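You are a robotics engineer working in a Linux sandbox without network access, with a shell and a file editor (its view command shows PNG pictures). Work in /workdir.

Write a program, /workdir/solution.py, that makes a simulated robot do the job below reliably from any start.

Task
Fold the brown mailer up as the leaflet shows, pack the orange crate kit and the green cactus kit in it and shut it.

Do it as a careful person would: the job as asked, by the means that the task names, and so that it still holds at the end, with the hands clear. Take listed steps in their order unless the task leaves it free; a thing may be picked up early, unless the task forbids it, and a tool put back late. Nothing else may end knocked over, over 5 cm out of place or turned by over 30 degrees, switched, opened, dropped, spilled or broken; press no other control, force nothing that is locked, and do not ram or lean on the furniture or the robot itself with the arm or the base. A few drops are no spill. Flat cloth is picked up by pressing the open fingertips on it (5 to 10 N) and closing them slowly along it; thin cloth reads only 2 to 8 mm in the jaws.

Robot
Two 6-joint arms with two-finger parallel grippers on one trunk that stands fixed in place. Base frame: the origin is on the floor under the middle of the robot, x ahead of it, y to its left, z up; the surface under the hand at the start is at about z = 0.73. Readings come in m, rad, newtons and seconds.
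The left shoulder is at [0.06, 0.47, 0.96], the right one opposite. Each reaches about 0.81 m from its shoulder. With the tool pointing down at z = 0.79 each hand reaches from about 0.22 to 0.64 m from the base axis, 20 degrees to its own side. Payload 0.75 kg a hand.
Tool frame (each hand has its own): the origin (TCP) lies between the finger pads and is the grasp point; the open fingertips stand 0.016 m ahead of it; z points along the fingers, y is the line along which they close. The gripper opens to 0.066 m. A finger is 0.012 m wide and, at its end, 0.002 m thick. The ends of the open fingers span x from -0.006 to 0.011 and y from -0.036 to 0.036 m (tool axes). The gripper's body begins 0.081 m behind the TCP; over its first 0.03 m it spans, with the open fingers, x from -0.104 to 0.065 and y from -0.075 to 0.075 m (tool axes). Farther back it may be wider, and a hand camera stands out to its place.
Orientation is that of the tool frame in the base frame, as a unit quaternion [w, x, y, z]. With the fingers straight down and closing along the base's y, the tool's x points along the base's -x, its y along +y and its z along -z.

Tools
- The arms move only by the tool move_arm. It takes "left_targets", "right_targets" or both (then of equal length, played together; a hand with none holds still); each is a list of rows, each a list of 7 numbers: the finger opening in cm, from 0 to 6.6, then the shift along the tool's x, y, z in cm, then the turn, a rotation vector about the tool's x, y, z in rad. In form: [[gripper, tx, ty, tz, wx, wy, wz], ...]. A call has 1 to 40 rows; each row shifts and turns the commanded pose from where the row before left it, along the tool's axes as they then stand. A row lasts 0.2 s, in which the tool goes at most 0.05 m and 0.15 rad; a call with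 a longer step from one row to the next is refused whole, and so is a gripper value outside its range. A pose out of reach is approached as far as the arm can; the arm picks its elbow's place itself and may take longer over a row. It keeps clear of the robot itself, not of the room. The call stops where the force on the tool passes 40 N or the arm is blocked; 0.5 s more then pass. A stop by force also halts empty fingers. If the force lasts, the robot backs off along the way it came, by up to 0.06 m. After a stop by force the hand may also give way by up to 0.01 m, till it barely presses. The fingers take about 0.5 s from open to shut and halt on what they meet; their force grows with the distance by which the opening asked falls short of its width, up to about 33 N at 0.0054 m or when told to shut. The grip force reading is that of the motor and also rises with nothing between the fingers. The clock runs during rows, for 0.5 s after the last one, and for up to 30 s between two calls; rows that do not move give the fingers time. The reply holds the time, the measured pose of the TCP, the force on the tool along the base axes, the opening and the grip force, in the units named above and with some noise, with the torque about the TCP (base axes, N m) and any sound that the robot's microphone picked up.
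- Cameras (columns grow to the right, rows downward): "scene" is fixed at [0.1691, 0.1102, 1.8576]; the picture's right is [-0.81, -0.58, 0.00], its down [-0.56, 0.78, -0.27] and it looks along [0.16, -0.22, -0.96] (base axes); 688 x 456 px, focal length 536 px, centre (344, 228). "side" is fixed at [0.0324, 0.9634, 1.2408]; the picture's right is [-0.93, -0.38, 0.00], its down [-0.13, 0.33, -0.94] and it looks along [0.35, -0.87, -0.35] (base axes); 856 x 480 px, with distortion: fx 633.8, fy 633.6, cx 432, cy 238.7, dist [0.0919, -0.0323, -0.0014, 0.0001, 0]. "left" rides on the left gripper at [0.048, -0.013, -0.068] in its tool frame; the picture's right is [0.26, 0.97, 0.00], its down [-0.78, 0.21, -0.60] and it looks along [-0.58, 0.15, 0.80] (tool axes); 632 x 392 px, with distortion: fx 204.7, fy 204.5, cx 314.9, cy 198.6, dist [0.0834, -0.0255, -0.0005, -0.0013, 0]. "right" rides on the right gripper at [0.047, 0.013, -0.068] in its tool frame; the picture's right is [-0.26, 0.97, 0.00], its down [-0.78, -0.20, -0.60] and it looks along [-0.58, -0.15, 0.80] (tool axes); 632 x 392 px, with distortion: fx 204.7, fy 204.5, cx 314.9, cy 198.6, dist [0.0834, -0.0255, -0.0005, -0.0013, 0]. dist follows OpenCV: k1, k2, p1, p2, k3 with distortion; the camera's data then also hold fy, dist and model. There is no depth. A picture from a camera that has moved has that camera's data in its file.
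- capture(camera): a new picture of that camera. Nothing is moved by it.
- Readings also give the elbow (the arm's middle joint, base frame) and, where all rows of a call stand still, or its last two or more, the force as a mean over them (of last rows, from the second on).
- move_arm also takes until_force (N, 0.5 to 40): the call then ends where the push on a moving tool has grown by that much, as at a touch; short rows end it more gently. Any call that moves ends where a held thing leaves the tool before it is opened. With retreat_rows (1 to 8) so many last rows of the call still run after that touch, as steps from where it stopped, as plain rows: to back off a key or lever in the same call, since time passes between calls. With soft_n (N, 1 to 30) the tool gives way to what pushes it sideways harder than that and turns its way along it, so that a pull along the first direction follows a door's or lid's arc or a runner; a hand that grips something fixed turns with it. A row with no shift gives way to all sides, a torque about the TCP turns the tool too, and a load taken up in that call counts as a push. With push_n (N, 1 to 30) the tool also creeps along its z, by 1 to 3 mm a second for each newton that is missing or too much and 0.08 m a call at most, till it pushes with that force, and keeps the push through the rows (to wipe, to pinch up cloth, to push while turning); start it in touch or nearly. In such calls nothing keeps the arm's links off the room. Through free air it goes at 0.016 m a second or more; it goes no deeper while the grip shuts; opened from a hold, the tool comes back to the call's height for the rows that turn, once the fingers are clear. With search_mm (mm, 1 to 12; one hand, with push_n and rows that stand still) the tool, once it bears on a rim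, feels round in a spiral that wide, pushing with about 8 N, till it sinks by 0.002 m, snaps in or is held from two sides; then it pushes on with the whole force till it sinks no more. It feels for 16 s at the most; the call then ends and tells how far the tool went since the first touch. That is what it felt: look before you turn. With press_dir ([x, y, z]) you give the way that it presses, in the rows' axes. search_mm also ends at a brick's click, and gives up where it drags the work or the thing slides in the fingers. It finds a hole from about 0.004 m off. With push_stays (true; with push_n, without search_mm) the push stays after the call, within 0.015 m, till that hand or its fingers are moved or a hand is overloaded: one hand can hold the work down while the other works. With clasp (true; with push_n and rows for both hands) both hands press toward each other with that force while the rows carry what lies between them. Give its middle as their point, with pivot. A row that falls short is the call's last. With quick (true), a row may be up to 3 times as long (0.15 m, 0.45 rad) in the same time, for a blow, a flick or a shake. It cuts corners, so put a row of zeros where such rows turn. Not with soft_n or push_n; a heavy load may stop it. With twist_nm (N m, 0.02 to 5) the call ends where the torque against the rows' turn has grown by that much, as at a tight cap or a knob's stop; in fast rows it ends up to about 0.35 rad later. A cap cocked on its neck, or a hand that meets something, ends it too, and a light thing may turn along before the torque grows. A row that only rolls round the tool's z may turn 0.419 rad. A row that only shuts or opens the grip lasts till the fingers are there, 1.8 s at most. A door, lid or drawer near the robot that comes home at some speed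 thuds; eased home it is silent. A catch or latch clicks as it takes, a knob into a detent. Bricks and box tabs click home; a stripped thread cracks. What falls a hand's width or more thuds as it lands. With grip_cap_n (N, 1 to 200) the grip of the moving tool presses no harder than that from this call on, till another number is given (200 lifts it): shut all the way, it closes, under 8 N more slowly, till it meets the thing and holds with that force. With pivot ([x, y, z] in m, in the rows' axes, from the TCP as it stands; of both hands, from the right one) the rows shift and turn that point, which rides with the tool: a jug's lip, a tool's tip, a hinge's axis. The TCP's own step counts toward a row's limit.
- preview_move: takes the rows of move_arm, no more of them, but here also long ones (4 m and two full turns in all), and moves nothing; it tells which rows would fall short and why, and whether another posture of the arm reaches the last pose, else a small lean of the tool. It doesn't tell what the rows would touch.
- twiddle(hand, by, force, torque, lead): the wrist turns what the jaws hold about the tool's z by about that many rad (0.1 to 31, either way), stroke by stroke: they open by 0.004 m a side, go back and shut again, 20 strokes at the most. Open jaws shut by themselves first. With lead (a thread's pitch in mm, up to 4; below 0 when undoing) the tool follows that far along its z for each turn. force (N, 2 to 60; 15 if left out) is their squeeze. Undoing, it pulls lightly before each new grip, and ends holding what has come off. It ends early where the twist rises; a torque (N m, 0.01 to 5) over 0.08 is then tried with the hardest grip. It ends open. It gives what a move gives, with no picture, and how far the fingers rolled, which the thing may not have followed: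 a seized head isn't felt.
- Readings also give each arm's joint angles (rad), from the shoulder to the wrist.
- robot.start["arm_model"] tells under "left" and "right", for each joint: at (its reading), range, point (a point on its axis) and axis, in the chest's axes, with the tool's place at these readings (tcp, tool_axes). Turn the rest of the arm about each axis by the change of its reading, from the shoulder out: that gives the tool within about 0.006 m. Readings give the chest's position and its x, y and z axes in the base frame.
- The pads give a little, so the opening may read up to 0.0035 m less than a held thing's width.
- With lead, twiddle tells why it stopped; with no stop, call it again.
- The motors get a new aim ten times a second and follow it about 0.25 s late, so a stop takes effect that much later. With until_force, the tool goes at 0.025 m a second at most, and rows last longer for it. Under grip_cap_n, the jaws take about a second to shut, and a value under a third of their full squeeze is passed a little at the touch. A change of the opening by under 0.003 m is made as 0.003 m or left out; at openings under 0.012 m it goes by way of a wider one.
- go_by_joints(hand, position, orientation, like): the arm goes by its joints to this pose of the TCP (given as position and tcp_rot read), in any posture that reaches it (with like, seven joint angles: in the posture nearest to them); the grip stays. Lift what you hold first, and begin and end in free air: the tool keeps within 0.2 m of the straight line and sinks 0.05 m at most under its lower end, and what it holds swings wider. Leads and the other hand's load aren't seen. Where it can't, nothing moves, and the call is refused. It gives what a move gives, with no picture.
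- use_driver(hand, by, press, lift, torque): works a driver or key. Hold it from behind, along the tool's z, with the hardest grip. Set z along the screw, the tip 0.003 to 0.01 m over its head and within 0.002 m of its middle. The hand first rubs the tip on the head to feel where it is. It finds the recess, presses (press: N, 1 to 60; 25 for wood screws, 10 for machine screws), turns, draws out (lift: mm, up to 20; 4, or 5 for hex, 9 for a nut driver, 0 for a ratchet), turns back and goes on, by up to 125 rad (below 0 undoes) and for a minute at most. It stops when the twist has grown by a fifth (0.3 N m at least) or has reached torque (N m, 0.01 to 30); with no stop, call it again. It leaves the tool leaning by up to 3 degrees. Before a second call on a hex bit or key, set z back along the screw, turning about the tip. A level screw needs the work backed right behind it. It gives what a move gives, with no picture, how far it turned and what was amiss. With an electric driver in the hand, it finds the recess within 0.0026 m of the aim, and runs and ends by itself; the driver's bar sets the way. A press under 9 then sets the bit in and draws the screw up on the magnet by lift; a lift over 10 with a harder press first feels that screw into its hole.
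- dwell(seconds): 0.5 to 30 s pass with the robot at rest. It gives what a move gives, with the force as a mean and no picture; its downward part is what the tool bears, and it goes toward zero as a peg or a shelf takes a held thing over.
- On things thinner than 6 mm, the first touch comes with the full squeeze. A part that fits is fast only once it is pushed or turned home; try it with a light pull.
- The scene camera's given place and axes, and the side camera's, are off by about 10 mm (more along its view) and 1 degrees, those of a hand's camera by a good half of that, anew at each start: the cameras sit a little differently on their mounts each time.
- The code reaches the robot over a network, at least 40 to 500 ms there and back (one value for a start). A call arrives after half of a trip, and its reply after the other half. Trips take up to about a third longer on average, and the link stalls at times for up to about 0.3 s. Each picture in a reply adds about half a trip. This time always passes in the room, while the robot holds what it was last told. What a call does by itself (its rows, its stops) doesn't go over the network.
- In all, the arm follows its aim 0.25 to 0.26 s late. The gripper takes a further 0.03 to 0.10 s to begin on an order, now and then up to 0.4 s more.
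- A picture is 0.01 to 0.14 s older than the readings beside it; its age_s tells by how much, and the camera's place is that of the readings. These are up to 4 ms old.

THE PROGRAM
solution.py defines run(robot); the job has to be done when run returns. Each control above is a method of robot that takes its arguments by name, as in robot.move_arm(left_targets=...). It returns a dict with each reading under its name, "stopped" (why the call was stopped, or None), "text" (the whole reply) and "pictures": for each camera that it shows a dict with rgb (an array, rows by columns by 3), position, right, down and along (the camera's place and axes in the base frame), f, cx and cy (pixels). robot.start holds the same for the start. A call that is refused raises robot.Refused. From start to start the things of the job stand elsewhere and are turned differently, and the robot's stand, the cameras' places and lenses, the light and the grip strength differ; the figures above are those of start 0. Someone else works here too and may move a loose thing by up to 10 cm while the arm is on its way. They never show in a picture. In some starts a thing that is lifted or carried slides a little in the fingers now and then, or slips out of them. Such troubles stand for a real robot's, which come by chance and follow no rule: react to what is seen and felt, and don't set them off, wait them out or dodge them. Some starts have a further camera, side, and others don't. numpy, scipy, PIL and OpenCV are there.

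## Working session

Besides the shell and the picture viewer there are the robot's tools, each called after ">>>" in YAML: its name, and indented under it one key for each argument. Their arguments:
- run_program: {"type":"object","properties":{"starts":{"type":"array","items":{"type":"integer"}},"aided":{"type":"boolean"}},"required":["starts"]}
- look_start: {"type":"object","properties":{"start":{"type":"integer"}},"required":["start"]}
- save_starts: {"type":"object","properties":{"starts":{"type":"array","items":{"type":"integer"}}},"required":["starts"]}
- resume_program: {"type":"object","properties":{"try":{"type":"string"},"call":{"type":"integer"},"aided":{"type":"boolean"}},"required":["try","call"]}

Start 0 reads:
clock: 0.0
left_position: [0.3935, 0.6064, 0.9232]
left_tcp_rot: [-0.012, -0.002, 1.0, -0.005]
left_ft_force: [0.4, -0.6, 0.3]
left_moment: [0.04, 0.0, 0.0]
left_finger_gap: 0.0659
left_grasp_force: 0.0
left_joint angles: [-0.389, 0.117, 0.0, 1.895, 0.0, 1.157, -0.386]
left_elbow: [0.1471, 0.506, 1.2511]
right_position: [0.3551, -0.2875, 0.9815]
right_tcp_rot: [-0.008, -0.001, 1.0, -0.006]
right_ft_force: [-0.1, 0.2, -0.7]
right_moment: [0.07, -0.04, -0.01]
right_finger_gap: 0.0659
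right_grasp_force: 0.1
right_joint angles: [0.555, 0.007, 0.0, 1.829, -0.002, 1.328, 0.552]
right_elbow: [0.1121, -0.4381, 1.26]
chest position: [-0.0, -0.0001, 0.9601]
chest axes: [[1.0, 0.0, 0.0], [0.0, 1.0, 0.0], [0.0, 0.0, 1.0]]
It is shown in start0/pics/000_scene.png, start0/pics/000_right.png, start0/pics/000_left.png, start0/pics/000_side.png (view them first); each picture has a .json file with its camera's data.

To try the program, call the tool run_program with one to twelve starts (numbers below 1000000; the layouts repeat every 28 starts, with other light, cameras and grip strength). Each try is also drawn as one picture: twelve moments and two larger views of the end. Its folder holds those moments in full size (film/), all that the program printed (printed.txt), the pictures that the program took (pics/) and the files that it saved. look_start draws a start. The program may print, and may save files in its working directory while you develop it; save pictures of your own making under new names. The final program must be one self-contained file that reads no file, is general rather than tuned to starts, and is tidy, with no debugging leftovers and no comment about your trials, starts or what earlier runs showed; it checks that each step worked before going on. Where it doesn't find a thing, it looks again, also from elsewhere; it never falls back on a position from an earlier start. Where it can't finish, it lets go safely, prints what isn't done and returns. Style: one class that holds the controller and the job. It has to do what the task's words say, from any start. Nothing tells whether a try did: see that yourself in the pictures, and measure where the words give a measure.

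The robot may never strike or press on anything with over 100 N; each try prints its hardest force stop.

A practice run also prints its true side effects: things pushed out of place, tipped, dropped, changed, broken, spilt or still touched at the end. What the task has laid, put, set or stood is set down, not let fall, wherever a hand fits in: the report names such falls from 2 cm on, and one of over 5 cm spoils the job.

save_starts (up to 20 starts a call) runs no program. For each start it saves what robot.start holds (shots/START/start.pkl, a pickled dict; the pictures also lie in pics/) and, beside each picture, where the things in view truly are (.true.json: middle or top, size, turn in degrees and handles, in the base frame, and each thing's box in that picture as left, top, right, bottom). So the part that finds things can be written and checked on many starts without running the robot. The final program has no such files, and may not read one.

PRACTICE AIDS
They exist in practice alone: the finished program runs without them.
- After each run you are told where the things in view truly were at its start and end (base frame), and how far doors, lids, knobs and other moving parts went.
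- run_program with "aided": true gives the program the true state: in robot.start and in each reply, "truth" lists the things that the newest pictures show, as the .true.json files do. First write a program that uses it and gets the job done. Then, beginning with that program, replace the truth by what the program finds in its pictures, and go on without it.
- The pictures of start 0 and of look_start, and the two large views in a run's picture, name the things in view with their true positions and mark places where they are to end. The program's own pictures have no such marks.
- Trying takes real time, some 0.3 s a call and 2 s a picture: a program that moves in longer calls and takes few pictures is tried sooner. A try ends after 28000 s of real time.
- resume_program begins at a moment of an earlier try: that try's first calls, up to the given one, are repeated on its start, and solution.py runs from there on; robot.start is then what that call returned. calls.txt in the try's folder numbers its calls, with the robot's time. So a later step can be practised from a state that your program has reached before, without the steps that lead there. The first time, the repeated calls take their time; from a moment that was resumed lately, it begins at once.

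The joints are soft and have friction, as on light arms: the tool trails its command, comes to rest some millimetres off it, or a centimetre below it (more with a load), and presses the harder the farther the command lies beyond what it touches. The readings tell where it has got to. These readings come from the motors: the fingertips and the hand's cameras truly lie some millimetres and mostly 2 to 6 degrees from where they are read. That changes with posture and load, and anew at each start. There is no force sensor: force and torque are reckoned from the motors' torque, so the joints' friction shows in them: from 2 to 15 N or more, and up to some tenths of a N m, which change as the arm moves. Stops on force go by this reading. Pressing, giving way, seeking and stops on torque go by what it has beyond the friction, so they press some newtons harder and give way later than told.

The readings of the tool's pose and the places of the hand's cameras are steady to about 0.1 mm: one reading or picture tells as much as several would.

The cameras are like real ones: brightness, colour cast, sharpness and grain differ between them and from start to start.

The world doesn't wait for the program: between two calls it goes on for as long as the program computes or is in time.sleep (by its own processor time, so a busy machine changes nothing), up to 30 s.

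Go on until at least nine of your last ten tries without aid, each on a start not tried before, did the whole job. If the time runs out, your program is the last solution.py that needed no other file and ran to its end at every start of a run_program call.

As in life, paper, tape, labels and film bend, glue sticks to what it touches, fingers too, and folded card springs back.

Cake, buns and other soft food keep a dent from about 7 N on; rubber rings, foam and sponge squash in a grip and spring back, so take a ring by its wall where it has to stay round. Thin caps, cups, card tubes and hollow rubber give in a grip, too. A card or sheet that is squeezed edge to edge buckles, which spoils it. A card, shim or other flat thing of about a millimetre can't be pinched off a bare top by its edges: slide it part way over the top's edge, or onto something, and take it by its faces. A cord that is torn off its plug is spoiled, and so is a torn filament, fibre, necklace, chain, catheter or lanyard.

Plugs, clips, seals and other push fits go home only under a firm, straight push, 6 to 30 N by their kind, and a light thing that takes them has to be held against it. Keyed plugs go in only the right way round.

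```bash
cd /workdir; ls -laR . | head -50; nproc; free -g; python3 -c "import cv2, scipy, numpy; print(cv2.__version__, scipy.__version__, numpy.__version__)"; python3 --version
```

```text
.:
total 16
drwxr-xr-x  4 agent agent 4096 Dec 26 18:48 .
drwxr-xr-x 22 root  root  4096 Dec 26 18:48 ..
drwxr-xr-x  2 agent agent 4096 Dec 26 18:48 pics
drwxr-xr-x  3 agent agent 4096 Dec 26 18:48 start0

./pics:
total 8
drwxr-xr-x 2 agent agent 4096 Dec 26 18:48 .
drwxr-xr-x 4 agent agent 4096 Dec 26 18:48 ..

./start0:
total 12
drwxr-xr-x 3 agent agent 4096 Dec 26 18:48 .
drwxr-xr-x 4 agent agent 4096 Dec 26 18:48 ..
drwxr-xr-x 2 agent agent 4096 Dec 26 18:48 pics

./start0/pics:
total 1772
drwxr-xr-x 2 agent agent   4096 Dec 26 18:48 .
drwxr-xr-x 3 agent agent   4096 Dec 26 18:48 ..
-rw-r--r-- 1 agent agent    279 Jan  1  1970 000_left.json
-rw-r--r-- 1 agent agent 313243 Jan  1  1970 000_left.png
-rw-r--r-- 1 agent agent    280 Jan  1  1970 000_right.json
-rw-r--r-- 1 agent agent 356534 Jan  1  1970 000_right.png
-rw-r--r-- 1 agent agent    197 Jan  1  1970 000_scene.json
-rw-r--r-- 1 agent agent 474542 Jan  1  1970 000_scene.png
-rw-r--r-- 1 agent agent    276 Jan  1  1970 000_side.json
-rw-r--r-- 1 agent agent 635925 Jan  1  1970 000_side.png
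2
               total        used        free      shared  buff/cache   available
Mem:               3           0           3           0           0           3
Swap:              0           0           0
4.12.0 1.16.1 2.3.5
Python 3.13.15
```

View /workdir/start0/pics/000_scene.png

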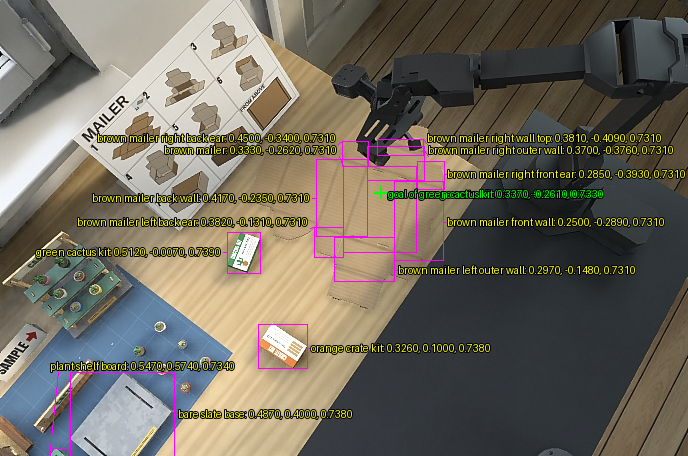

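View /workdir/start0/pics/000_right.png

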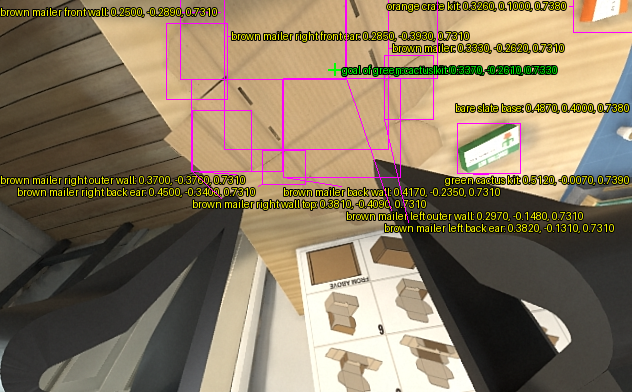

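View /workdir/start0/pics/000_left.png

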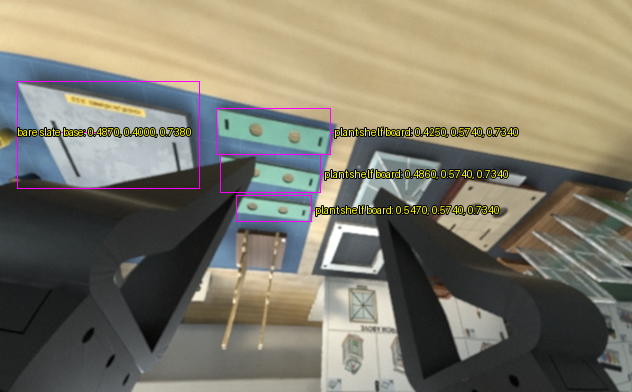

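View /workdir/start0/pics/000_side.png

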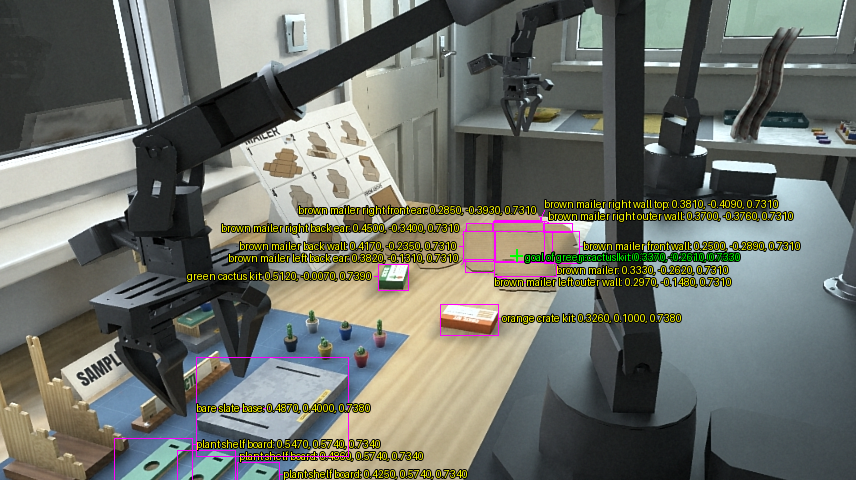

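>>> save_starts:
  starts: [0,1,2,3,4,5,6,7,8,9,10,11,12,13]

```text
shots/0: start.pkl, pics/000_scene.true.json, pics/000_right.true.json, pics/000_left.true.json, pics/000_side.true.json
shots/1: start.pkl, pics/000_scene.true.json, pics/000_right.true.json, pics/000_left.true.json, pics/000_side.true.json
shots/2: start.pkl, pics/000_scene.true.json, pics/000_right.true.json, pics/000_left.true.json, pics/000_side.true.json
shots/3: start.pkl, pics/000_scene.true.json, pics/000_right.true.json, pics/000_left.true.json, pics/000_side.true.json
shots/4: start.pkl, pics/000_scene.true.json, pics/000_right.true.json, pics/000_left.true.json, pics/000_side.true.json
shots/5: start.pkl, pics/000_scene.true.json, pics/000_right.true.json, pics/000_left.true.json, pics/000_side.true.json
shots/6: start.pkl, pics/000_scene.true.json, pics/000_right.true.json, pics/000_left.true.json, pics/000_side.true.json
shots/7: start.pkl, pics/000_scene.true.json, pics/000_right.true.json, pics/000_left.true.json, pics/000_side.true.json
shots/8: start.pkl, pics/000_scene.true.json, pics/000_right.true.json, pics/000_left.true.json, pics/000_side.true.json
shots/9: start.pkl, pics/000_scene.true.json, pics/000_right.true.json, pics/000_left.true.json, pics/000_side.true.json
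shots/10: start.pkl, pics/000_scene.true.json, pics/000_right.true.json, pics/000_left.true.json, pics/000_side.true.json
shots/11: start.pkl, pics/000_scene.true.json, pics/000_right.true.json, pics/000_left.true.json, pics/000_side.true.json
shots/12: start.pkl, pics/000_scene.true.json, pics/000_right.true.json, pics/000_left.true.json, pics/000_side.true.json
shots/13: start.pkl, pics/000_scene.true.json, pics/000_right.true.json, pics/000_left.true.json, pics/000_side.true.json
```

```bash
cd /workdir; cat start0/pics/*.json
```

```text
{"position": [0.3474, 0.5947, 0.9927], "right": [-0.2605, 0.9655, -0.0048], "down": [0.7895, 0.2159, 0.5746], "along": [0.5558, 0.1458, -0.8184], "f": 204.7, "cx": 314.9, "cy": 198.6, "fy": 204.5, "dist": [0.0834, -0.0255, -0.0005, -0.0013, 0], "model": "radial", "age_s": 0.044}{"position": [0.3087, -0.2742, 1.0502], "right": [0.252, 0.9676, -0.0175], "down": [0.7872, -0.1944, 0.5853], "along": [0.5629, -0.1613, -0.8106], "f": 204.7, "cx": 314.9, "cy": 198.6, "fy": 204.5, "dist": [0.0834, -0.0255, -0.0005, -0.0013, 0], "model": "radial", "age_s": 0.024}{"position": [0.1691, 0.1102, 1.8576], "right": [-0.8112, -0.5848, 0.0], "down": [-0.5629, 0.7808, -0.2712], "along": [0.1586, -0.22, -0.9625], "f": 535.7, "cx": 344.0, "cy": 228.0, "age_s": 0.027}{"position": [0.0324, 0.9634, 1.2408], "right": [-0.9261, -0.3773, 0.0], "down": [-0.133, 0.3266, -0.9358], "along": [0.353, -0.8666, -0.3527], "f": 633.8, "cx": 432.0, "cy": 238.7, "fy": 633.6, "dist": [0.0919, -0.0323, -0.0014, 0.0001, 0], "model": "radial", "age_s": 0.036}
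```

```bash
cd /workdir; ls -R shots/0; cat shots/0/pics/000_scene.true.json; python3 -c "
import pickle
d=pickle.load(open('shots/0/start.pkl','rb'))
for k,v in d.items():
    if k=='pictures':
        for c,p in v.items(): print(c,{a:(b if a!='rgb' else b.shape) for a,b in p.items()})
    else: print(k,':',v)
"
```

```text
shots/0:
pics
start.pkl

shots/0/pics:
000_left.json
000_left.png
000_left.true.json
000_right.json
000_right.png
000_right.true.json
000_scene.json
000_scene.png
000_scene.true.json
000_side.json
000_side.png
000_side.true.json
{"time_s": 0.0, "things": [{"name": "brown mailer", "centre": [0.333, -0.262, 0.731], "size": [0.176, 0.113, 0.003], "yaw": -72.0, "tilt": 0, "foot_top_z": [0.73, 0.733], "box": [343, 166, 416, 252]}, {"name": "orange crate kit", "centre": [0.326, 0.1, 0.738], "size": [0.085, 0.05, 0.017], "yaw": 3.0, "tilt": 0, "foot_top_z": [0.73, 0.747], "box": [258, 324, 307, 368]}, {"name": "brown mailer inside", "top": [0.337, -0.261, 0.733], "size": [0.132, 0.086], "yaw": -72.0}, {"name": "green cactus kit", "centre": [0.512, -0.007, 0.739], "size": [0.075, 0.045, 0.018], "yaw": -73.0, "tilt": 0, "foot_top_z": [0.73, 0.748], "box": [227, 232, 260, 273]}, {"name": "plant shelf board", "centre": [0.425, 0.574, 0.734], "size": [0.136, 0.03, 0.008], "yaw": -89.0, "tilt": 0, "foot_top_z": [0.73, 0.738]}, {"name": "plant shelf board", "centre": [0.486, 0.574, 0.734], "size": [0.136, 0.03, 0.008], "yaw": -91.0, "tilt": 0, "foot_top_z": [0.73, 0.738]}, {"name": "plant shelf board", "centre": [0.547, 0.574, 0.734], "size": [0.136, 0.03, 0.008], "yaw": -90.0, "tilt": 0, "foot_top_z": [0.73, 0.738], "box": [50, 448, 67, 456]}, {"name": "brown mailer back wall", "centre": [0.417, -0.235, 0.731], "moves": "turns", "axis": [0.31, -0.95, 0.0], "pivot":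 [0.387, -0.244, 0.731], "now": -0.0, "shut_open": [90.0, 0.0], "box": [316, 159, 367, 236]}, {"name": "brown mailer right outer wall", "centre": [0.37, -0.376, 0.731], "moves": "turns", "axis": [-0.95, -0.31, 0.0], "pivot": [0.36, -0.346, 0.731], "now": -0.0, "shut_open": [90.0, 0.0], "box": [367, 146, 424, 180]}, {"name": "brown mailer front wall", "centre": [0.25, -0.289, 0.731], "moves": "turns", "axis": [-0.31, 0.95, 0.0], "pivot": [0.28, -0.279, 0.731], "now": 0.0, "shut_open": [90.0, 0.0], "box": [394, 181, 443, 260]}, {"name": "brown mailer right back ear", "centre": [0.45, -0.34, 0.731], "handles": [[0.452, -0.36, 0.731]], "moves": "turns", "axis": [-0.95, -0.31, 0.0], "pivot": [0.444, -0.315, 0.731], "now": 0.0, "shut_open": [90.0, 0.0], "box": [342, 141, 368, 166]}, {"name": "brown mailer right front ear", "centre": [0.285, -0.393, 0.731], "handles": [[0.294, -0.41, 0.731]], "moves": "turns", "axis": [-0.95, -0.31, 0.0], "pivot": [0.275, -0.37, 0.731], "now": -0.0, "shut_open": [90.0, 0.0], "box": [417, 161, 444, 189]}, {"name": "brown mailer right wall top", "centre": [0.381, -0.409, 0.731], "moves": "turns", "axis": [-0.95, -0.31, 0.0], "pivot": [0.38, -0.406, 0.731], "now": 0.0, "shut_open": [90.0, 0.0], "box": [377, 139, 423, 155]}, {"name": "brown mailer left outer wall", "centre": [0.297, -0.148, 0.731], "moves": "turns", "axis": [0.95, 0.31, 0.0], "pivot": [0.306, -0.178, 0.731], "now": -0.0, "shut_open": [90.0, 0.0], "box": [334, 237, 394, 281]}, {"name": "brown mailer left back ear", "centre": [0.382, -0.131, 0.731], "handles": [[0.372, -0.113, 0.731]], "moves": "turns", "axis": [0.95, 0.31, 0.0], "pivot": [0.392, -0.154, 0.731], "now": 0.0, "shut_open": [90.0, 0.0], "box": [314, 227, 343, 257]}, {"name": "bare slate base", "centre": [0.487, 0.4, 0.738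], "size": [0.15, 0.126, 0.016], "yaw": -90.0, "tilt": 0, "foot_top_z": [0.73, 0.746], "box": [70, 372, 174, 456]}]}stopped : None
text : clock: 0.0
left_position: [0.3935, 0.6064, 0.9232]
left_tcp_rot: [-0.012, -0.002, 1.0, -0.005]
left_ft_force: [0.4, -0.6, 0.3]
left_moment: [0.04, 0.0, 0.0]
left_finger_gap: 0.0659
left_grasp_force: 0.0
left_joint angles: [-0.389, 0.117, 0.0, 1.895, 0.0, 1.157, -0.386]
left_elbow: [0.1471, 0.506, 1.2511]
right_position: [0.3551, -0.2875, 0.9815]
right_tcp_rot: [-0.008, -0.001, 1.0, -0.006]
right_ft_force: [-0.1, 0.2, -0.7]
right_moment: [0.07, -0.04, -0.01]
right_finger_gap: 0.0659
right_grasp_force: 0.1
right_joint angles: [0.555, 0.007, 0.0, 1.829, -0.002, 1.328, 0.552]
right_elbow: [0.1121, -0.4381, 1.26]
chest position: [-0.0, -0.0001, 0.9601]
chest axes: [[1.0, 0.0, 0.0], [0.0, 1.0, 0.0], [0.0, 0.0, 1.0]]
clock : 0.0
left_position : [0.3935, 0.6064, 0.9232]
left_tcp_rot : [-0.012, -0.002, 1.0, -0.005]
left_ft_force : [0.4, -0.6, 0.3]
left_moment : [0.04, 0.0, 0.0]
left_finger_gap : 0.0659
left_grasp_force : 0.0
left_joint angles : [-0.389, 0.117, 0.0, 1.895, 0.0, 1.157, -0.386]
left_elbow : [0.1471, 0.506, 1.2511]
right_position : [0.3551, -0.2875, 0.9815]
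right_tcp_rot : [-0.008, -0.001, 1.0, -0.006]
right_ft_force : [-0.1, 0.2, -0.7]
right_moment : [0.07, -0.04, -0.01]
right_finger_gap : 0.0659
right_grasp_force : 0.1
right_joint angles : [0.555, 0.007, 0.0, 1.829, -0.002, 1.328, 0.552]
right_elbow : [0.1121, -0.4381, 1.26]
chest position : [-0.0, -0.0001, 0.9601]
chest axes : [[1.0, 0.0, 0.0], [0.0, 1.0, 0.0], [0.0, 0.0, 1.0]]
scene {'position': array([0.1691, 0.1102, 1.8576]), 'right': array([-0.8112, -0.5848,  0.    ]), 'down': array([-0.5629,  0.7808, -0.2712]), 'along': array([ 0.1586, -0.22  , -0.9625]), 'f': 535.7, 'cx': 344.0, 'cy': 228.0, 'age_s': 0.027, 'rgb': (456, 688, 3)}
right {'position': array([ 0.3087, -0.2742,  1.0502]), 'right': array([ 0.252 ,  0.9676, -0.0175]), 'down': array([ 0.7872, -0.1944,  0.5853]), 'along': array([ 0.5629, -0.1613, -0.8106]), 'f': 204.7, 'cx': 314.9, 'cy': 198.6, 'fy': 204.5, 'dist': array([ 0.0834, -0.0255, -0.0005, -0.0013,  0.    ]), 'model': 'radial', 'age_s': 0.024, 'rgb': (392, 632, 3)}
left {'position': array([0.3474, 0.5947, 0.9927]), 'right': array([-0.2605,  0.9655, -0.0048]), 'down': array([0.7895, 0.2159, 0.5746]), 'along': array([ 0.5558,  0.1458, -0.8184]), 'f': 204.7, 'cx': 314.9, 'cy': 198.6, 'fy': 204.5, 'dist': array([ 0.0834, -0.0255, -0.0005, -0.0013,  0.    ]), 'model': 'radial', 'age_s': 0.044, 'rgb': (392, 632, 3)}
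side {'position': array([0.0324, 0.9634, 1.2408]), 'right': array([-0.9261, -0.3773,  0.    ]), 'down': array([-0.133 ,  0.3266, -0.9358]), 'along': array([ 0.353 , -0.8666, -0.3527]), 'f': 633.8, 'cx': 432.0, 'cy': 238.7, 'fy': 633.6, 'dist': array([ 0.0919, -0.0323, -0.0014,  0.0001,  0.    ]), 'model': 'radial', 'age_s': 0.036, 'rgb': (480, 856, 3)}
arm_model : {'left': {'at': [-0.38851, 0.11694, 0.0, 1.8949, 0.00035, 1.15646, -0.38624], 'range': [[-3.05433, 3.05433], [-1.81514, 1.22173], [0.0, 0.0], [0.03491, 3.10669], [-3.05433, 3.05433], [-1.8326, 2.19911], [-3.05433, 3.05433]], 'point': [[0.06, 0.47, -0.0481], [0.06, 0.47, 0.0], [0.06, 0.47, 0.0], [0.1471, 0.5057, 0.291], [0.3145, 0.5742, 0.2056], [0.3982, 0.6084, 0.163], [0.3956, 0.6073, 0.0583]], 'axis': [[0.0, 0.0, -1.0], [-0.3788, 0.9255, 0.0], [0.0, 0.0, 0.0], [-0.3788, 0.9255, 0.0], [-0.837, -0.3425, 0.4268], [-0.3789, 0.9254, -0.0003], [0.0245, 0.0104, 0.9996]], 'slides': [False, False, False, False, False, False, False], 'tcp': [0.3934, 0.6063, -0.0367], 'tool_axes': [[-0.9997, -0.003, 0.0238], [-0.0033, 0.9999, -0.0103], [-0.0237, -0.0104, -0.9997]]}, 'right': {'at': [0.55484, 0.00681, 0.0, 1.82823, -0.00105, 1.3275, 0.5517], 'range': [[-3.05433, 3.05433], [-1.81514, 1.22173], [0.0, 0.0], [0.03491, 3.10669], [-3.05433, 3.05433], [-1.8326, 2.19911], [-3.05433, 3.05433]], 'point': [[0.06, -0.47, -0.048], [0.06, -0.47, 0.0], [0.06, -0.47, 0.0], [0.1124, -0.4376, 0.2996], [0.2765, -0.3359, 0.2473], [0.3585, -0.285, 0.2212], [0.3567, -0.2863, 0.1165]], 'axis': [[0.0, 0.0, 1.0], [-0.5268, 0.85, 0.0], [0.0, 0.0, 0.0], [-0.5268, 0.85, 0.0], [0.8205, 0.5085, -0.2612], [-0.527, 0.8498, -0.001], [-0.0173, -0.012, -0.9998]], 'slides': [False, False, False, False, False, False, False], 'tcp': [0.3551, -0.2874, 0.0215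], 'tool_axes': [[-0.9999, -0.0026, 0.0165], [-0.0028, 0.9999, -0.0119], [-0.0165, -0.012, -0.9998]]}}
```

>>> save_starts:
  starts: [14,15,16,17,18,19,20,21,22,23,24,25,26,27]

```text
shots/14: start.pkl, pics/000_scene.true.json, pics/000_right.true.json, pics/000_left.true.json, pics/000_side.true.json
shots/15: start.pkl, pics/000_scene.true.json, pics/000_right.true.json, pics/000_left.true.json, pics/000_side.true.json
shots/16: start.pkl, pics/000_scene.true.json, pics/000_right.true.json, pics/000_left.true.json, pics/000_side.true.json
shots/17: start.pkl, pics/000_scene.true.json, pics/000_right.true.json, pics/000_left.true.json, pics/000_side.true.json
shots/18: start.pkl, pics/000_scene.true.json, pics/000_right.true.json, pics/000_left.true.json, pics/000_side.true.json
shots/19: start.pkl, pics/000_scene.true.json, pics/000_right.true.json, pics/000_left.true.json, pics/000_side.true.json
shots/20: start.pkl, pics/000_scene.true.json, pics/000_right.true.json, pics/000_left.true.json, pics/000_side.true.json
shots/21: start.pkl, pics/000_scene.true.json, pics/000_right.true.json, pics/000_left.true.json, pics/000_side.true.json
shots/22: start.pkl, pics/000_scene.true.json, pics/000_right.true.json, pics/000_left.true.json, pics/000_side.true.json
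shots/23: start.pkl, pics/000_scene.true.json, pics/000_right.true.json, pics/000_left.true.json, pics/000_side.true.json
shots/24: start.pkl, pics/000_scene.true.json, pics/000_right.true.json, pics/000_left.true.json, pics/000_side.true.json
shots/25: start.pkl, pics/000_scene.true.json, pics/000_right.true.json, pics/000_left.true.json, pics/000_side.true.json
shots/26: start.pkl, pics/000_scene.true.json, pics/000_right.true.json, pics/000_left.true.json, pics/000_side.true.json
shots/27: start.pkl, pics/000_scene.true.json, pics/000_right.true.json, pics/000_left.true.json, pics/000_side.true.json
```

```bash
cd /workdir; mkdir -p tmp; cat > tmp/mont.py <<'E'
import pickle, numpy as np, cv2, sys
def mont(starts, cam, name, cols=3, sc=1.0):
    ims=[]
    for s in starts:
        d=pickle.load(open(f'shots/{s}/start.pkl','rb'))
        if cam not in d['pictures']: continue
        im=d['pictures'][cam]['rgb'][:,:,::-1].copy()
        im=cv2.resize(im,(int(688*sc),int(456*sc)))
        cv2.putText(im,str(s),(5,25),0,1,(0,0,255),2)
        ims.append(im)
    while len(ims)%cols: ims.append(np.zeros_like(ims[0]))
    cv2.imwrite(name,np.vstack([np.hstack(ims[i:i+cols]) for i in range(0,len(ims),cols)]))
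mont(range(0,9),'scene','tmp/m0.png')
mont(range(9,18),'scene','tmp/m1.png')
mont(range(18,28),'scene','tmp/m2.png')
E
python3 tmp/mont.py; python3 -c "
import json,pickle,numpy as np
for s in range(28):
    d=pickle.load(open(f'shots/{s}/start.pkl','rb'))
    T={}
    for c in d['pictures']:
        for t in json.load(open(f'shots/{s}/pics/000_{c}.true.json'))['things']: T.setdefault(t['name'],t)
    print(s,list(d['pictures']),d['pictures']['scene']['rgb'].shape,d['pictures']['scene']['position'],d['pictures']['scene']['f'],d['left_position'],d['right_position'],d['chest position'])
    for n in T:
        if n in('brown mailer','orange crate kit','green cactus kit'): print('    ',n,T[n]['centre'],T[n]['size'],T[n]['yaw'])
    print('    ',[n for n in T if 'brown mailer' not in n and n not in('orange crate kit','green cactus kit')])
"
```

```text
0 ['scene', 'right', 'left', 'side'] (456, 688, 3) [0.1691 0.1102 1.8576] 535.7 [0.3935, 0.6064, 0.9232] [0.3551, -0.2875, 0.9815] [-0.0, -0.0001, 0.9601]
     brown mailer [0.333, -0.262, 0.731] [0.176, 0.113, 0.003] -72.0
     orange crate kit [0.326, 0.1, 0.738] [0.085, 0.05, 0.017] 3.0
     green cactus kit [0.512, -0.007, 0.739] [0.075, 0.045, 0.018] -73.0
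     ['plant shelf board', 'bare slate base']
1 ['scene', 'right', 'left', 'side'] (456, 688, 3) [ 0.0709 -0.1222  1.6696] 550.2 [0.3395, 0.0979, 1.0283] [0.3546, -0.2202, 0.987] [-0.0002, 0.0002, 0.9598]
     brown mailer [0.398, -0.201, 0.731] [0.176, 0.113, 0.003] -36.0
     orange crate kit [0.574, 0.127, 0.738] [0.085, 0.05, 0.017] 65.0
     green cactus kit [0.332, 0.078, 0.739] [0.075, 0.045, 0.018] 34.0
     ['pink-potted cactus']
2 ['scene', 'right', 'left', 'side'] (456, 688, 3) [ 0.1941 -0.0248  1.6949] 412.0 [0.3287, 0.1319, 1.0202] [0.378, -0.1762, 1.0033] [-0.0001, -0.0001, 0.96]
     brown mailer [0.281, -0.129, 0.731] [0.176, 0.113, 0.003] -99.0
     orange crate kit [0.437, 0.089, 0.738] [0.085, 0.05, 0.017] -139.0
     green cactus kit [0.575, 0.108, 0.739] [0.075, 0.045, 0.018] -94.0
     []
3 ['scene', 'right', 'left', 'side'] (456, 688, 3) [0.1389 0.0516 1.7187] 534.9 [0.3846, 0.162, 0.9741] [0.3707, -0.1913, 1.0165] [0.0001, -0.0, 0.9599]
     brown mailer [0.319, -0.123, 0.731] [0.176, 0.113, 0.003] -95.0
     orange crate kit [0.583, 0.101, 0.738] [0.085, 0.05, 0.017] -137.0
     green cactus kit [0.458, 0.105, 0.739] [0.075, 0.045, 0.018] 73.0
     ['pink-potted cactus', 'blue-potted cactus', 'red-potted cactus']
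4 ['scene', 'right', 'left', 'side'] (456, 688, 3) [ 0.1094 -0.2163  1.7129] 472.0 [0.3519, 0.0031, 0.9669] [0.4156, -0.3179, 1.0225] [-0.0, 0.0, 0.96]
     brown mailer [0.3, -0.251, 0.731] [0.176, 0.113, 0.003] -121.0
     orange crate kit [0.47, 0.141, 0.738] [0.085, 0.05, 0.017] -37.0
     green cactus kit [0.46, 0.008, 0.739] [0.075, 0.045, 0.018] 84.0
     ['pink-potted cactus']
5 ['scene', 'right', 'left', 'side'] (456, 688, 3) [0.1303 0.0805 2.0887] 626.4 [0.3052, 0.1792, 1.063] [0.3273, -0.1321, 1.037] [-0.0, 0.0, 0.96]
     brown mailer [0.316, -0.049, 0.731] [0.176, 0.113, 0.003] -127.0
     orange crate kit [0.605, 0.172, 0.738] [0.085, 0.05, 0.017] -48.0
     green cactus kit [0.594, 0.057, 0.739] [0.075, 0.045, 0.018] -159.0
     []
6 ['scene', 'right', 'left', 'side'] (456, 688, 3) [0.3365 0.3654 1.6878] 626.4 [0.3962, 0.3186, 0.9971] [0.3452, -0.0689, 1.0055] [0.0002, -0.0, 0.96]
     brown mailer [0.299, 0.006, 0.731] [0.176, 0.113, 0.003] -82.0
     orange crate kit [0.54, 0.188, 0.738] [0.085, 0.05, 0.017] 99.0
     green cactus kit [0.645, 0.242, 0.739] [0.075, 0.045, 0.018] -36.0
     ['pink-potted cactus', 'red-potted cactus', 'blue-potted cactus', 'yellow-potted cactus']
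7 ['scene', 'right', 'left', 'side'] (456, 688, 3) [0.2074 0.3664 1.8941] 626.4 [0.3307, 0.7089, 0.9662] [0.3638, -0.2052, 1.0274] [0.0, -0.0001, 0.9598]
     brown mailer [0.302, -0.139, 0.731] [0.176, 0.113, 0.003] -97.0
     orange crate kit [0.367, 0.167, 0.738] [0.085, 0.05, 0.017] -19.0
     green cactus kit [0.649, 0.199, 0.739] [0.075, 0.045, 0.018] -144.0
     ['plant shelf board']
8 ['scene', 'right', 'left', 'side'] (456, 688, 3) [0.0799 0.0424 1.7232] 507.9 [0.3825, 0.1675, 0.9866] [0.3303, -0.1239, 0.9972] [-0.0001, 0.0, 0.9599]
     brown mailer [0.309, -0.123, 0.731] [0.176, 0.113, 0.003] -101.0
     orange crate kit [0.581, 0.101, 0.738] [0.085, 0.05, 0.017] -174.0
     green cactus kit [0.468, 0.193, 0.739] [0.075, 0.045, 0.018] -155.0
     ['pink-potted cactus', 'blue-potted cactus', 'red-potted cactus']
9 ['scene', 'right', 'left', 'side'] (456, 688, 3) [-0.0516  0.2854  2.2043] 626.4 [0.3504, 0.6851, 0.9687] [0.423, -0.2813, 0.9602] [0.0, 0.0002, 0.9599]
     brown mailer [0.367, -0.152, 0.731] [0.176, 0.113, 0.003] -125.0
     orange crate kit [0.65, 0.11, 0.738] [0.085, 0.05, 0.017] 100.0
     green cactus kit [0.534, 0.092, 0.739] [0.075, 0.045, 0.018] -5.0
     ['plant shelf board']
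10 ['scene', 'right', 'left', 'side'] (456, 688, 3) [0.1518 0.0535 1.708 ] 517.4 [0.4218, 0.248, 1.0137] [0.2822, -0.055, 0.9342] [0.0001, -0.0, 0.96]
     brown mailer [0.407, 0.025, 0.731] [0.176, 0.113, 0.003] 167.0
     orange crate kit [0.638, 0.202, 0.738] [0.085, 0.05, 0.017] -45.0
     green cactus kit [0.456, 0.216, 0.739] [0.075, 0.045, 0.018] 117.0
     ['pink-potted cactus']
11 ['scene', 'right', 'left', 'side'] (456, 688, 3) [ 0.2318 -0.2324  1.7137] 506.5 [0.3381, 0.1016, 0.9979] [0.4733, -0.34, 0.9677] [0.0001, -0.0, 0.96]
     brown mailer [0.493, -0.171, 0.731] [0.176, 0.113, 0.003] 138.0
     orange crate kit [0.341, 0.092, 0.738] [0.085, 0.05, 0.017] 165.0
     green cactus kit [0.568, 0.124, 0.739] [0.075, 0.045, 0.018] -72.0
     ['pink-potted cactus']
12 ['scene', 'right', 'left', 'side'] (456, 688, 3) [ 0.2354 -0.0859  1.8932] 503.5 [0.3695, 0.6589, 1.0469] [0.4132, -0.3099, 1.0485] [-0.0001, -0.0, 0.96]
     brown mailer [0.329, -0.184, 0.731] [0.176, 0.113, 0.003] -94.0
     orange crate kit [0.557, 0.004, 0.738] [0.085, 0.05, 0.017] -79.0
     green cactus kit [0.549, 0.121, 0.739] [0.075, 0.045, 0.018] -7.0
     ['plant shelf board']
13 ['scene', 'right', 'left', 'side'] (456, 688, 3) [0.243  0.0176 1.6565] 448.8 [0.2861, 0.0428, 1.0506] [0.3504, -0.2273, 0.9874] [0.0, 0.0002, 0.9601]
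     brown mailer [0.377, -0.148, 0.731] [0.176, 0.113, 0.003] 179.0
     orange crate kit [0.529, 0.063, 0.738] [0.085, 0.05, 0.017] -59.0
     green cactus kit [0.393, 0.061, 0.739] [0.075, 0.045, 0.018] 162.0
     []
14 ['scene', 'right', 'left', 'side'] (456, 688, 3) [0.015  0.1845 1.8786] 555.9 [0.3725, 0.6506, 0.9499] [0.4304, -0.3091, 1.0147] [0.0, -0.0002, 0.9601]
     brown mailer [0.399, -0.195, 0.731] [0.176, 0.113, 0.003] -116.0
     orange crate kit [0.599, 0.053, 0.738] [0.085, 0.05, 0.017] 100.0
     green cactus kit [0.348, 0.043, 0.739] [0.075, 0.045, 0.018] -19.0
     ['plant shelf board']
15 ['scene', 'right', 'left', 'side'] (456, 688, 3) [0.529  0.2206 1.9619] 626.4 [0.4185, 0.7627, 0.9843] [0.3688, -0.1962, 1.0152] [0.0001, 0.0001, 0.9599]
     brown mailer [0.391, -0.126, 0.731] [0.176, 0.113, 0.003] -112.0
     orange crate kit [0.605, 0.122, 0.738] [0.085, 0.05, 0.017] -85.0
     green cactus kit [0.326, 0.119, 0.739] [0.075, 0.045, 0.018] -77.0
     ['plant shelf board']
16 ['scene', 'right', 'left', 'side'] (456, 688, 3) [0.6089 0.3949 1.8891] 626.4 [0.3204, 0.7212, 0.9966] [0.3177, -0.1549, 1.0488] [0.0, -0.0, 0.96]
     brown mailer [0.319, -0.103, 0.731] [0.176, 0.113, 0.003] -125.0
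     orange crate kit [0.556, 0.156, 0.738] [0.085, 0.05, 0.017] 56.0
     green cactus kit [0.425, 0.191, 0.739] [0.075, 0.045, 0.018] 96.0
     ['plant shelf board']
17 ['scene', 'right', 'left', 'side'] (456, 688, 3) [ 0.1447 -0.1415  1.6882] 506.6 [0.3355, 0.1109, 1.0478] [0.3944, -0.1329, 0.954] [0.0, 0.0, 0.9599]
     brown mailer [0.368, -0.149, 0.731] [0.176, 0.113, 0.003] -28.0
     orange crate kit [0.554, 0.209, 0.738] [0.085, 0.05, 0.017] 18.0
     green cactus kit [0.392, 0.241, 0.739] [0.075, 0.045, 0.018] -148.0
     []
18 ['scene', 'right', 'left', 'side'] (456, 688, 3) [0.2228 0.1797 1.7491] 420.2 [0.4147, 0.3611, 0.991] [0.2841, -0.0474, 1.0621] [-0.0001, -0.0, 0.96]
     brown mailer [0.334, 0.016, 0.731] [0.176, 0.113, 0.003] -131.0
     orange crate kit [0.552, 0.212, 0.738] [0.085, 0.05, 0.017] 114.0
     green cactus kit [0.381, 0.286, 0.739] [0.075, 0.045, 0.018] 56.0
     ['pink-potted cactus', 'red-potted cactus', 'blue-potted cactus', 'yellow-potted cactus', 'white-potted cactus', 'black-potted cactus', 'bare slate base']
19 ['scene', 'right', 'left', 'side'] (456, 688, 3) [0.0299 0.1044 2.0429] 626.4 [0.376, 0.1814, 0.9673] [0.3345, -0.112, 1.0172] [-0.0, 0.0001, 0.96]
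     brown mailer [0.324, -0.125, 0.731] [0.176, 0.113, 0.003] -107.0
     orange crate kit [0.526, 0.136, 0.738] [0.085, 0.05, 0.017] -80.0
     green cactus kit [0.385, 0.241, 0.739] [0.075, 0.045, 0.018] 23.0
     ['pink-potted cactus', 'blue-potted cactus', 'red-potted cactus', 'white-potted cactus', 'yellow-potted cactus']
20 ['scene', 'right', 'left', 'side'] (456, 688, 3) [ 0.2688 -0.1016  1.7668] 466.8 [0.3754, 0.1819, 0.9626] [0.3678, -0.1969, 1.0185] [0.0, -0.0001, 0.9601]
     brown mailer [0.323, -0.122, 0.731] [0.176, 0.113, 0.003] -87.0
     orange crate kit [0.6, 0.092, 0.738] [0.085, 0.05, 0.017] -51.0
     green cactus kit [0.432, 0.197, 0.739] [0.075, 0.045, 0.018] 3.0
     ['pink-potted cactus', 'blue-potted cactus', 'red-potted cactus']
21 ['scene', 'right', 'left', 'side'] (456, 688, 3) [0.163  0.0185 1.7085] 476.5 [0.3335, 0.253, 1.061] [0.3494, -0.0372, 0.9854] [-0.0002, -0.0001, 0.96]
     brown mailer [0.297, -0.045, 0.731] [0.176, 0.113, 0.003] -93.0
     orange crate kit [0.491, 0.193, 0.738] [0.085, 0.05, 0.017] -96.0
     green cactus kit [0.346, 0.296, 0.739] [0.075, 0.045, 0.018] -103.0
     []
22 ['scene', 'right', 'left', 'side'] (456, 688, 3) [ 0.1923 -0.272   1.6915] 475.7 [0.3472, 0.064, 1.0283] [0.3623, -0.2751, 1.0404] [0.0001, -0.0002, 0.9599]
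     brown mailer [0.329, -0.164, 0.731] [0.176, 0.113, 0.003] -63.0
     orange crate kit [0.497, 0.169, 0.738] [0.085, 0.05, 0.017] -60.0
     green cactus kit [0.367, 0.048, 0.739] [0.075, 0.045, 0.018] 153.0
     []
23 ['scene', 'right', 'left', 'side'] (456, 688, 3) [0.2037 0.2899 1.8058] 497.0 [0.3949, 0.4156, 1.0225] [0.3512, -0.0071, 1.0018] [0.0, 0.0001, 0.96]
     brown mailer [0.284, 0.051, 0.731] [0.176, 0.113, 0.003] -89.0
     orange crate kit [0.556, 0.283, 0.738] [0.085, 0.05, 0.017] -110.0
     green cactus kit [0.416, 0.288, 0.739] [0.075, 0.045, 0.018] -147.0
     ['red-potted cactus', 'pink-potted cactus', 'yellow-potted cactus', 'blue-potted cactus']
24 ['scene', 'right', 'left', 'side'] (456, 688, 3) [0.0886 0.2876 2.2397] 626.4 [0.3541, 0.6787, 0.9644] [0.344, -0.2363, 0.9633] [-0.0001, 0.0, 0.96]
     brown mailer [0.455, -0.21, 0.731] [0.176, 0.113, 0.003] -117.0
     orange crate kit [0.634, 0.146, 0.738] [0.085, 0.05, 0.017] -174.0
     green cactus kit [0.446, 0.165, 0.739] [0.075, 0.045, 0.018] 46.0
     ['plant shelf board']
25 ['scene', 'right', 'left', 'side'] (456, 688, 3) [ 0.2919 -0.193   1.7527] 626.4 [0.2856, 0.0481, 1.0483] [0.3508, -0.2262, 1.0429] [-0.0, 0.0001, 0.9601]
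     brown mailer [0.465, -0.191, 0.731] [0.176, 0.113, 0.003] -171.0
     orange crate kit [0.478, -0.007, 0.738] [0.085, 0.05, 0.017] -159.0
     green cactus kit [0.354, 0.02, 0.739] [0.075, 0.045, 0.018] 172.0
     ['pink-potted cactus', 'red-potted cactus', 'blue-potted cactus']
26 ['scene', 'right', 'left', 'side'] (456, 688, 3) [0.1465 0.0901 1.6775] 454.6 [0.3515, 0.029, 0.9617] [0.359, -0.2706, 1.016] [-0.0, -0.0001, 0.9601]
     brown mailer [0.28, -0.227, 0.731] [0.176, 0.113, 0.003] -121.0
     orange crate kit [0.462, 0.102, 0.738] [0.085, 0.05, 0.017] -65.0
     green cactus kit [0.297, 0.047, 0.739] [0.075, 0.045, 0.018] -108.0
     ['pink-potted cactus']
27 ['scene', 'right', 'left', 'side'] (456, 688, 3) [ 0.1811 -0.2047  1.7487] 462.8 [0.3511, 0.0294, 0.9725] [0.408, -0.399, 0.9705] [0.0, 0.0001, 0.9601]
     brown mailer [0.362, -0.246, 0.731] [0.176, 0.113, 0.003] -117.0
     orange crate kit [0.587, -0.128, 0.738] [0.085, 0.05, 0.017] 75.0
     green cactus kit [0.29, 0.063, 0.739] [0.075, 0.045, 0.018] -75.0
     []
```

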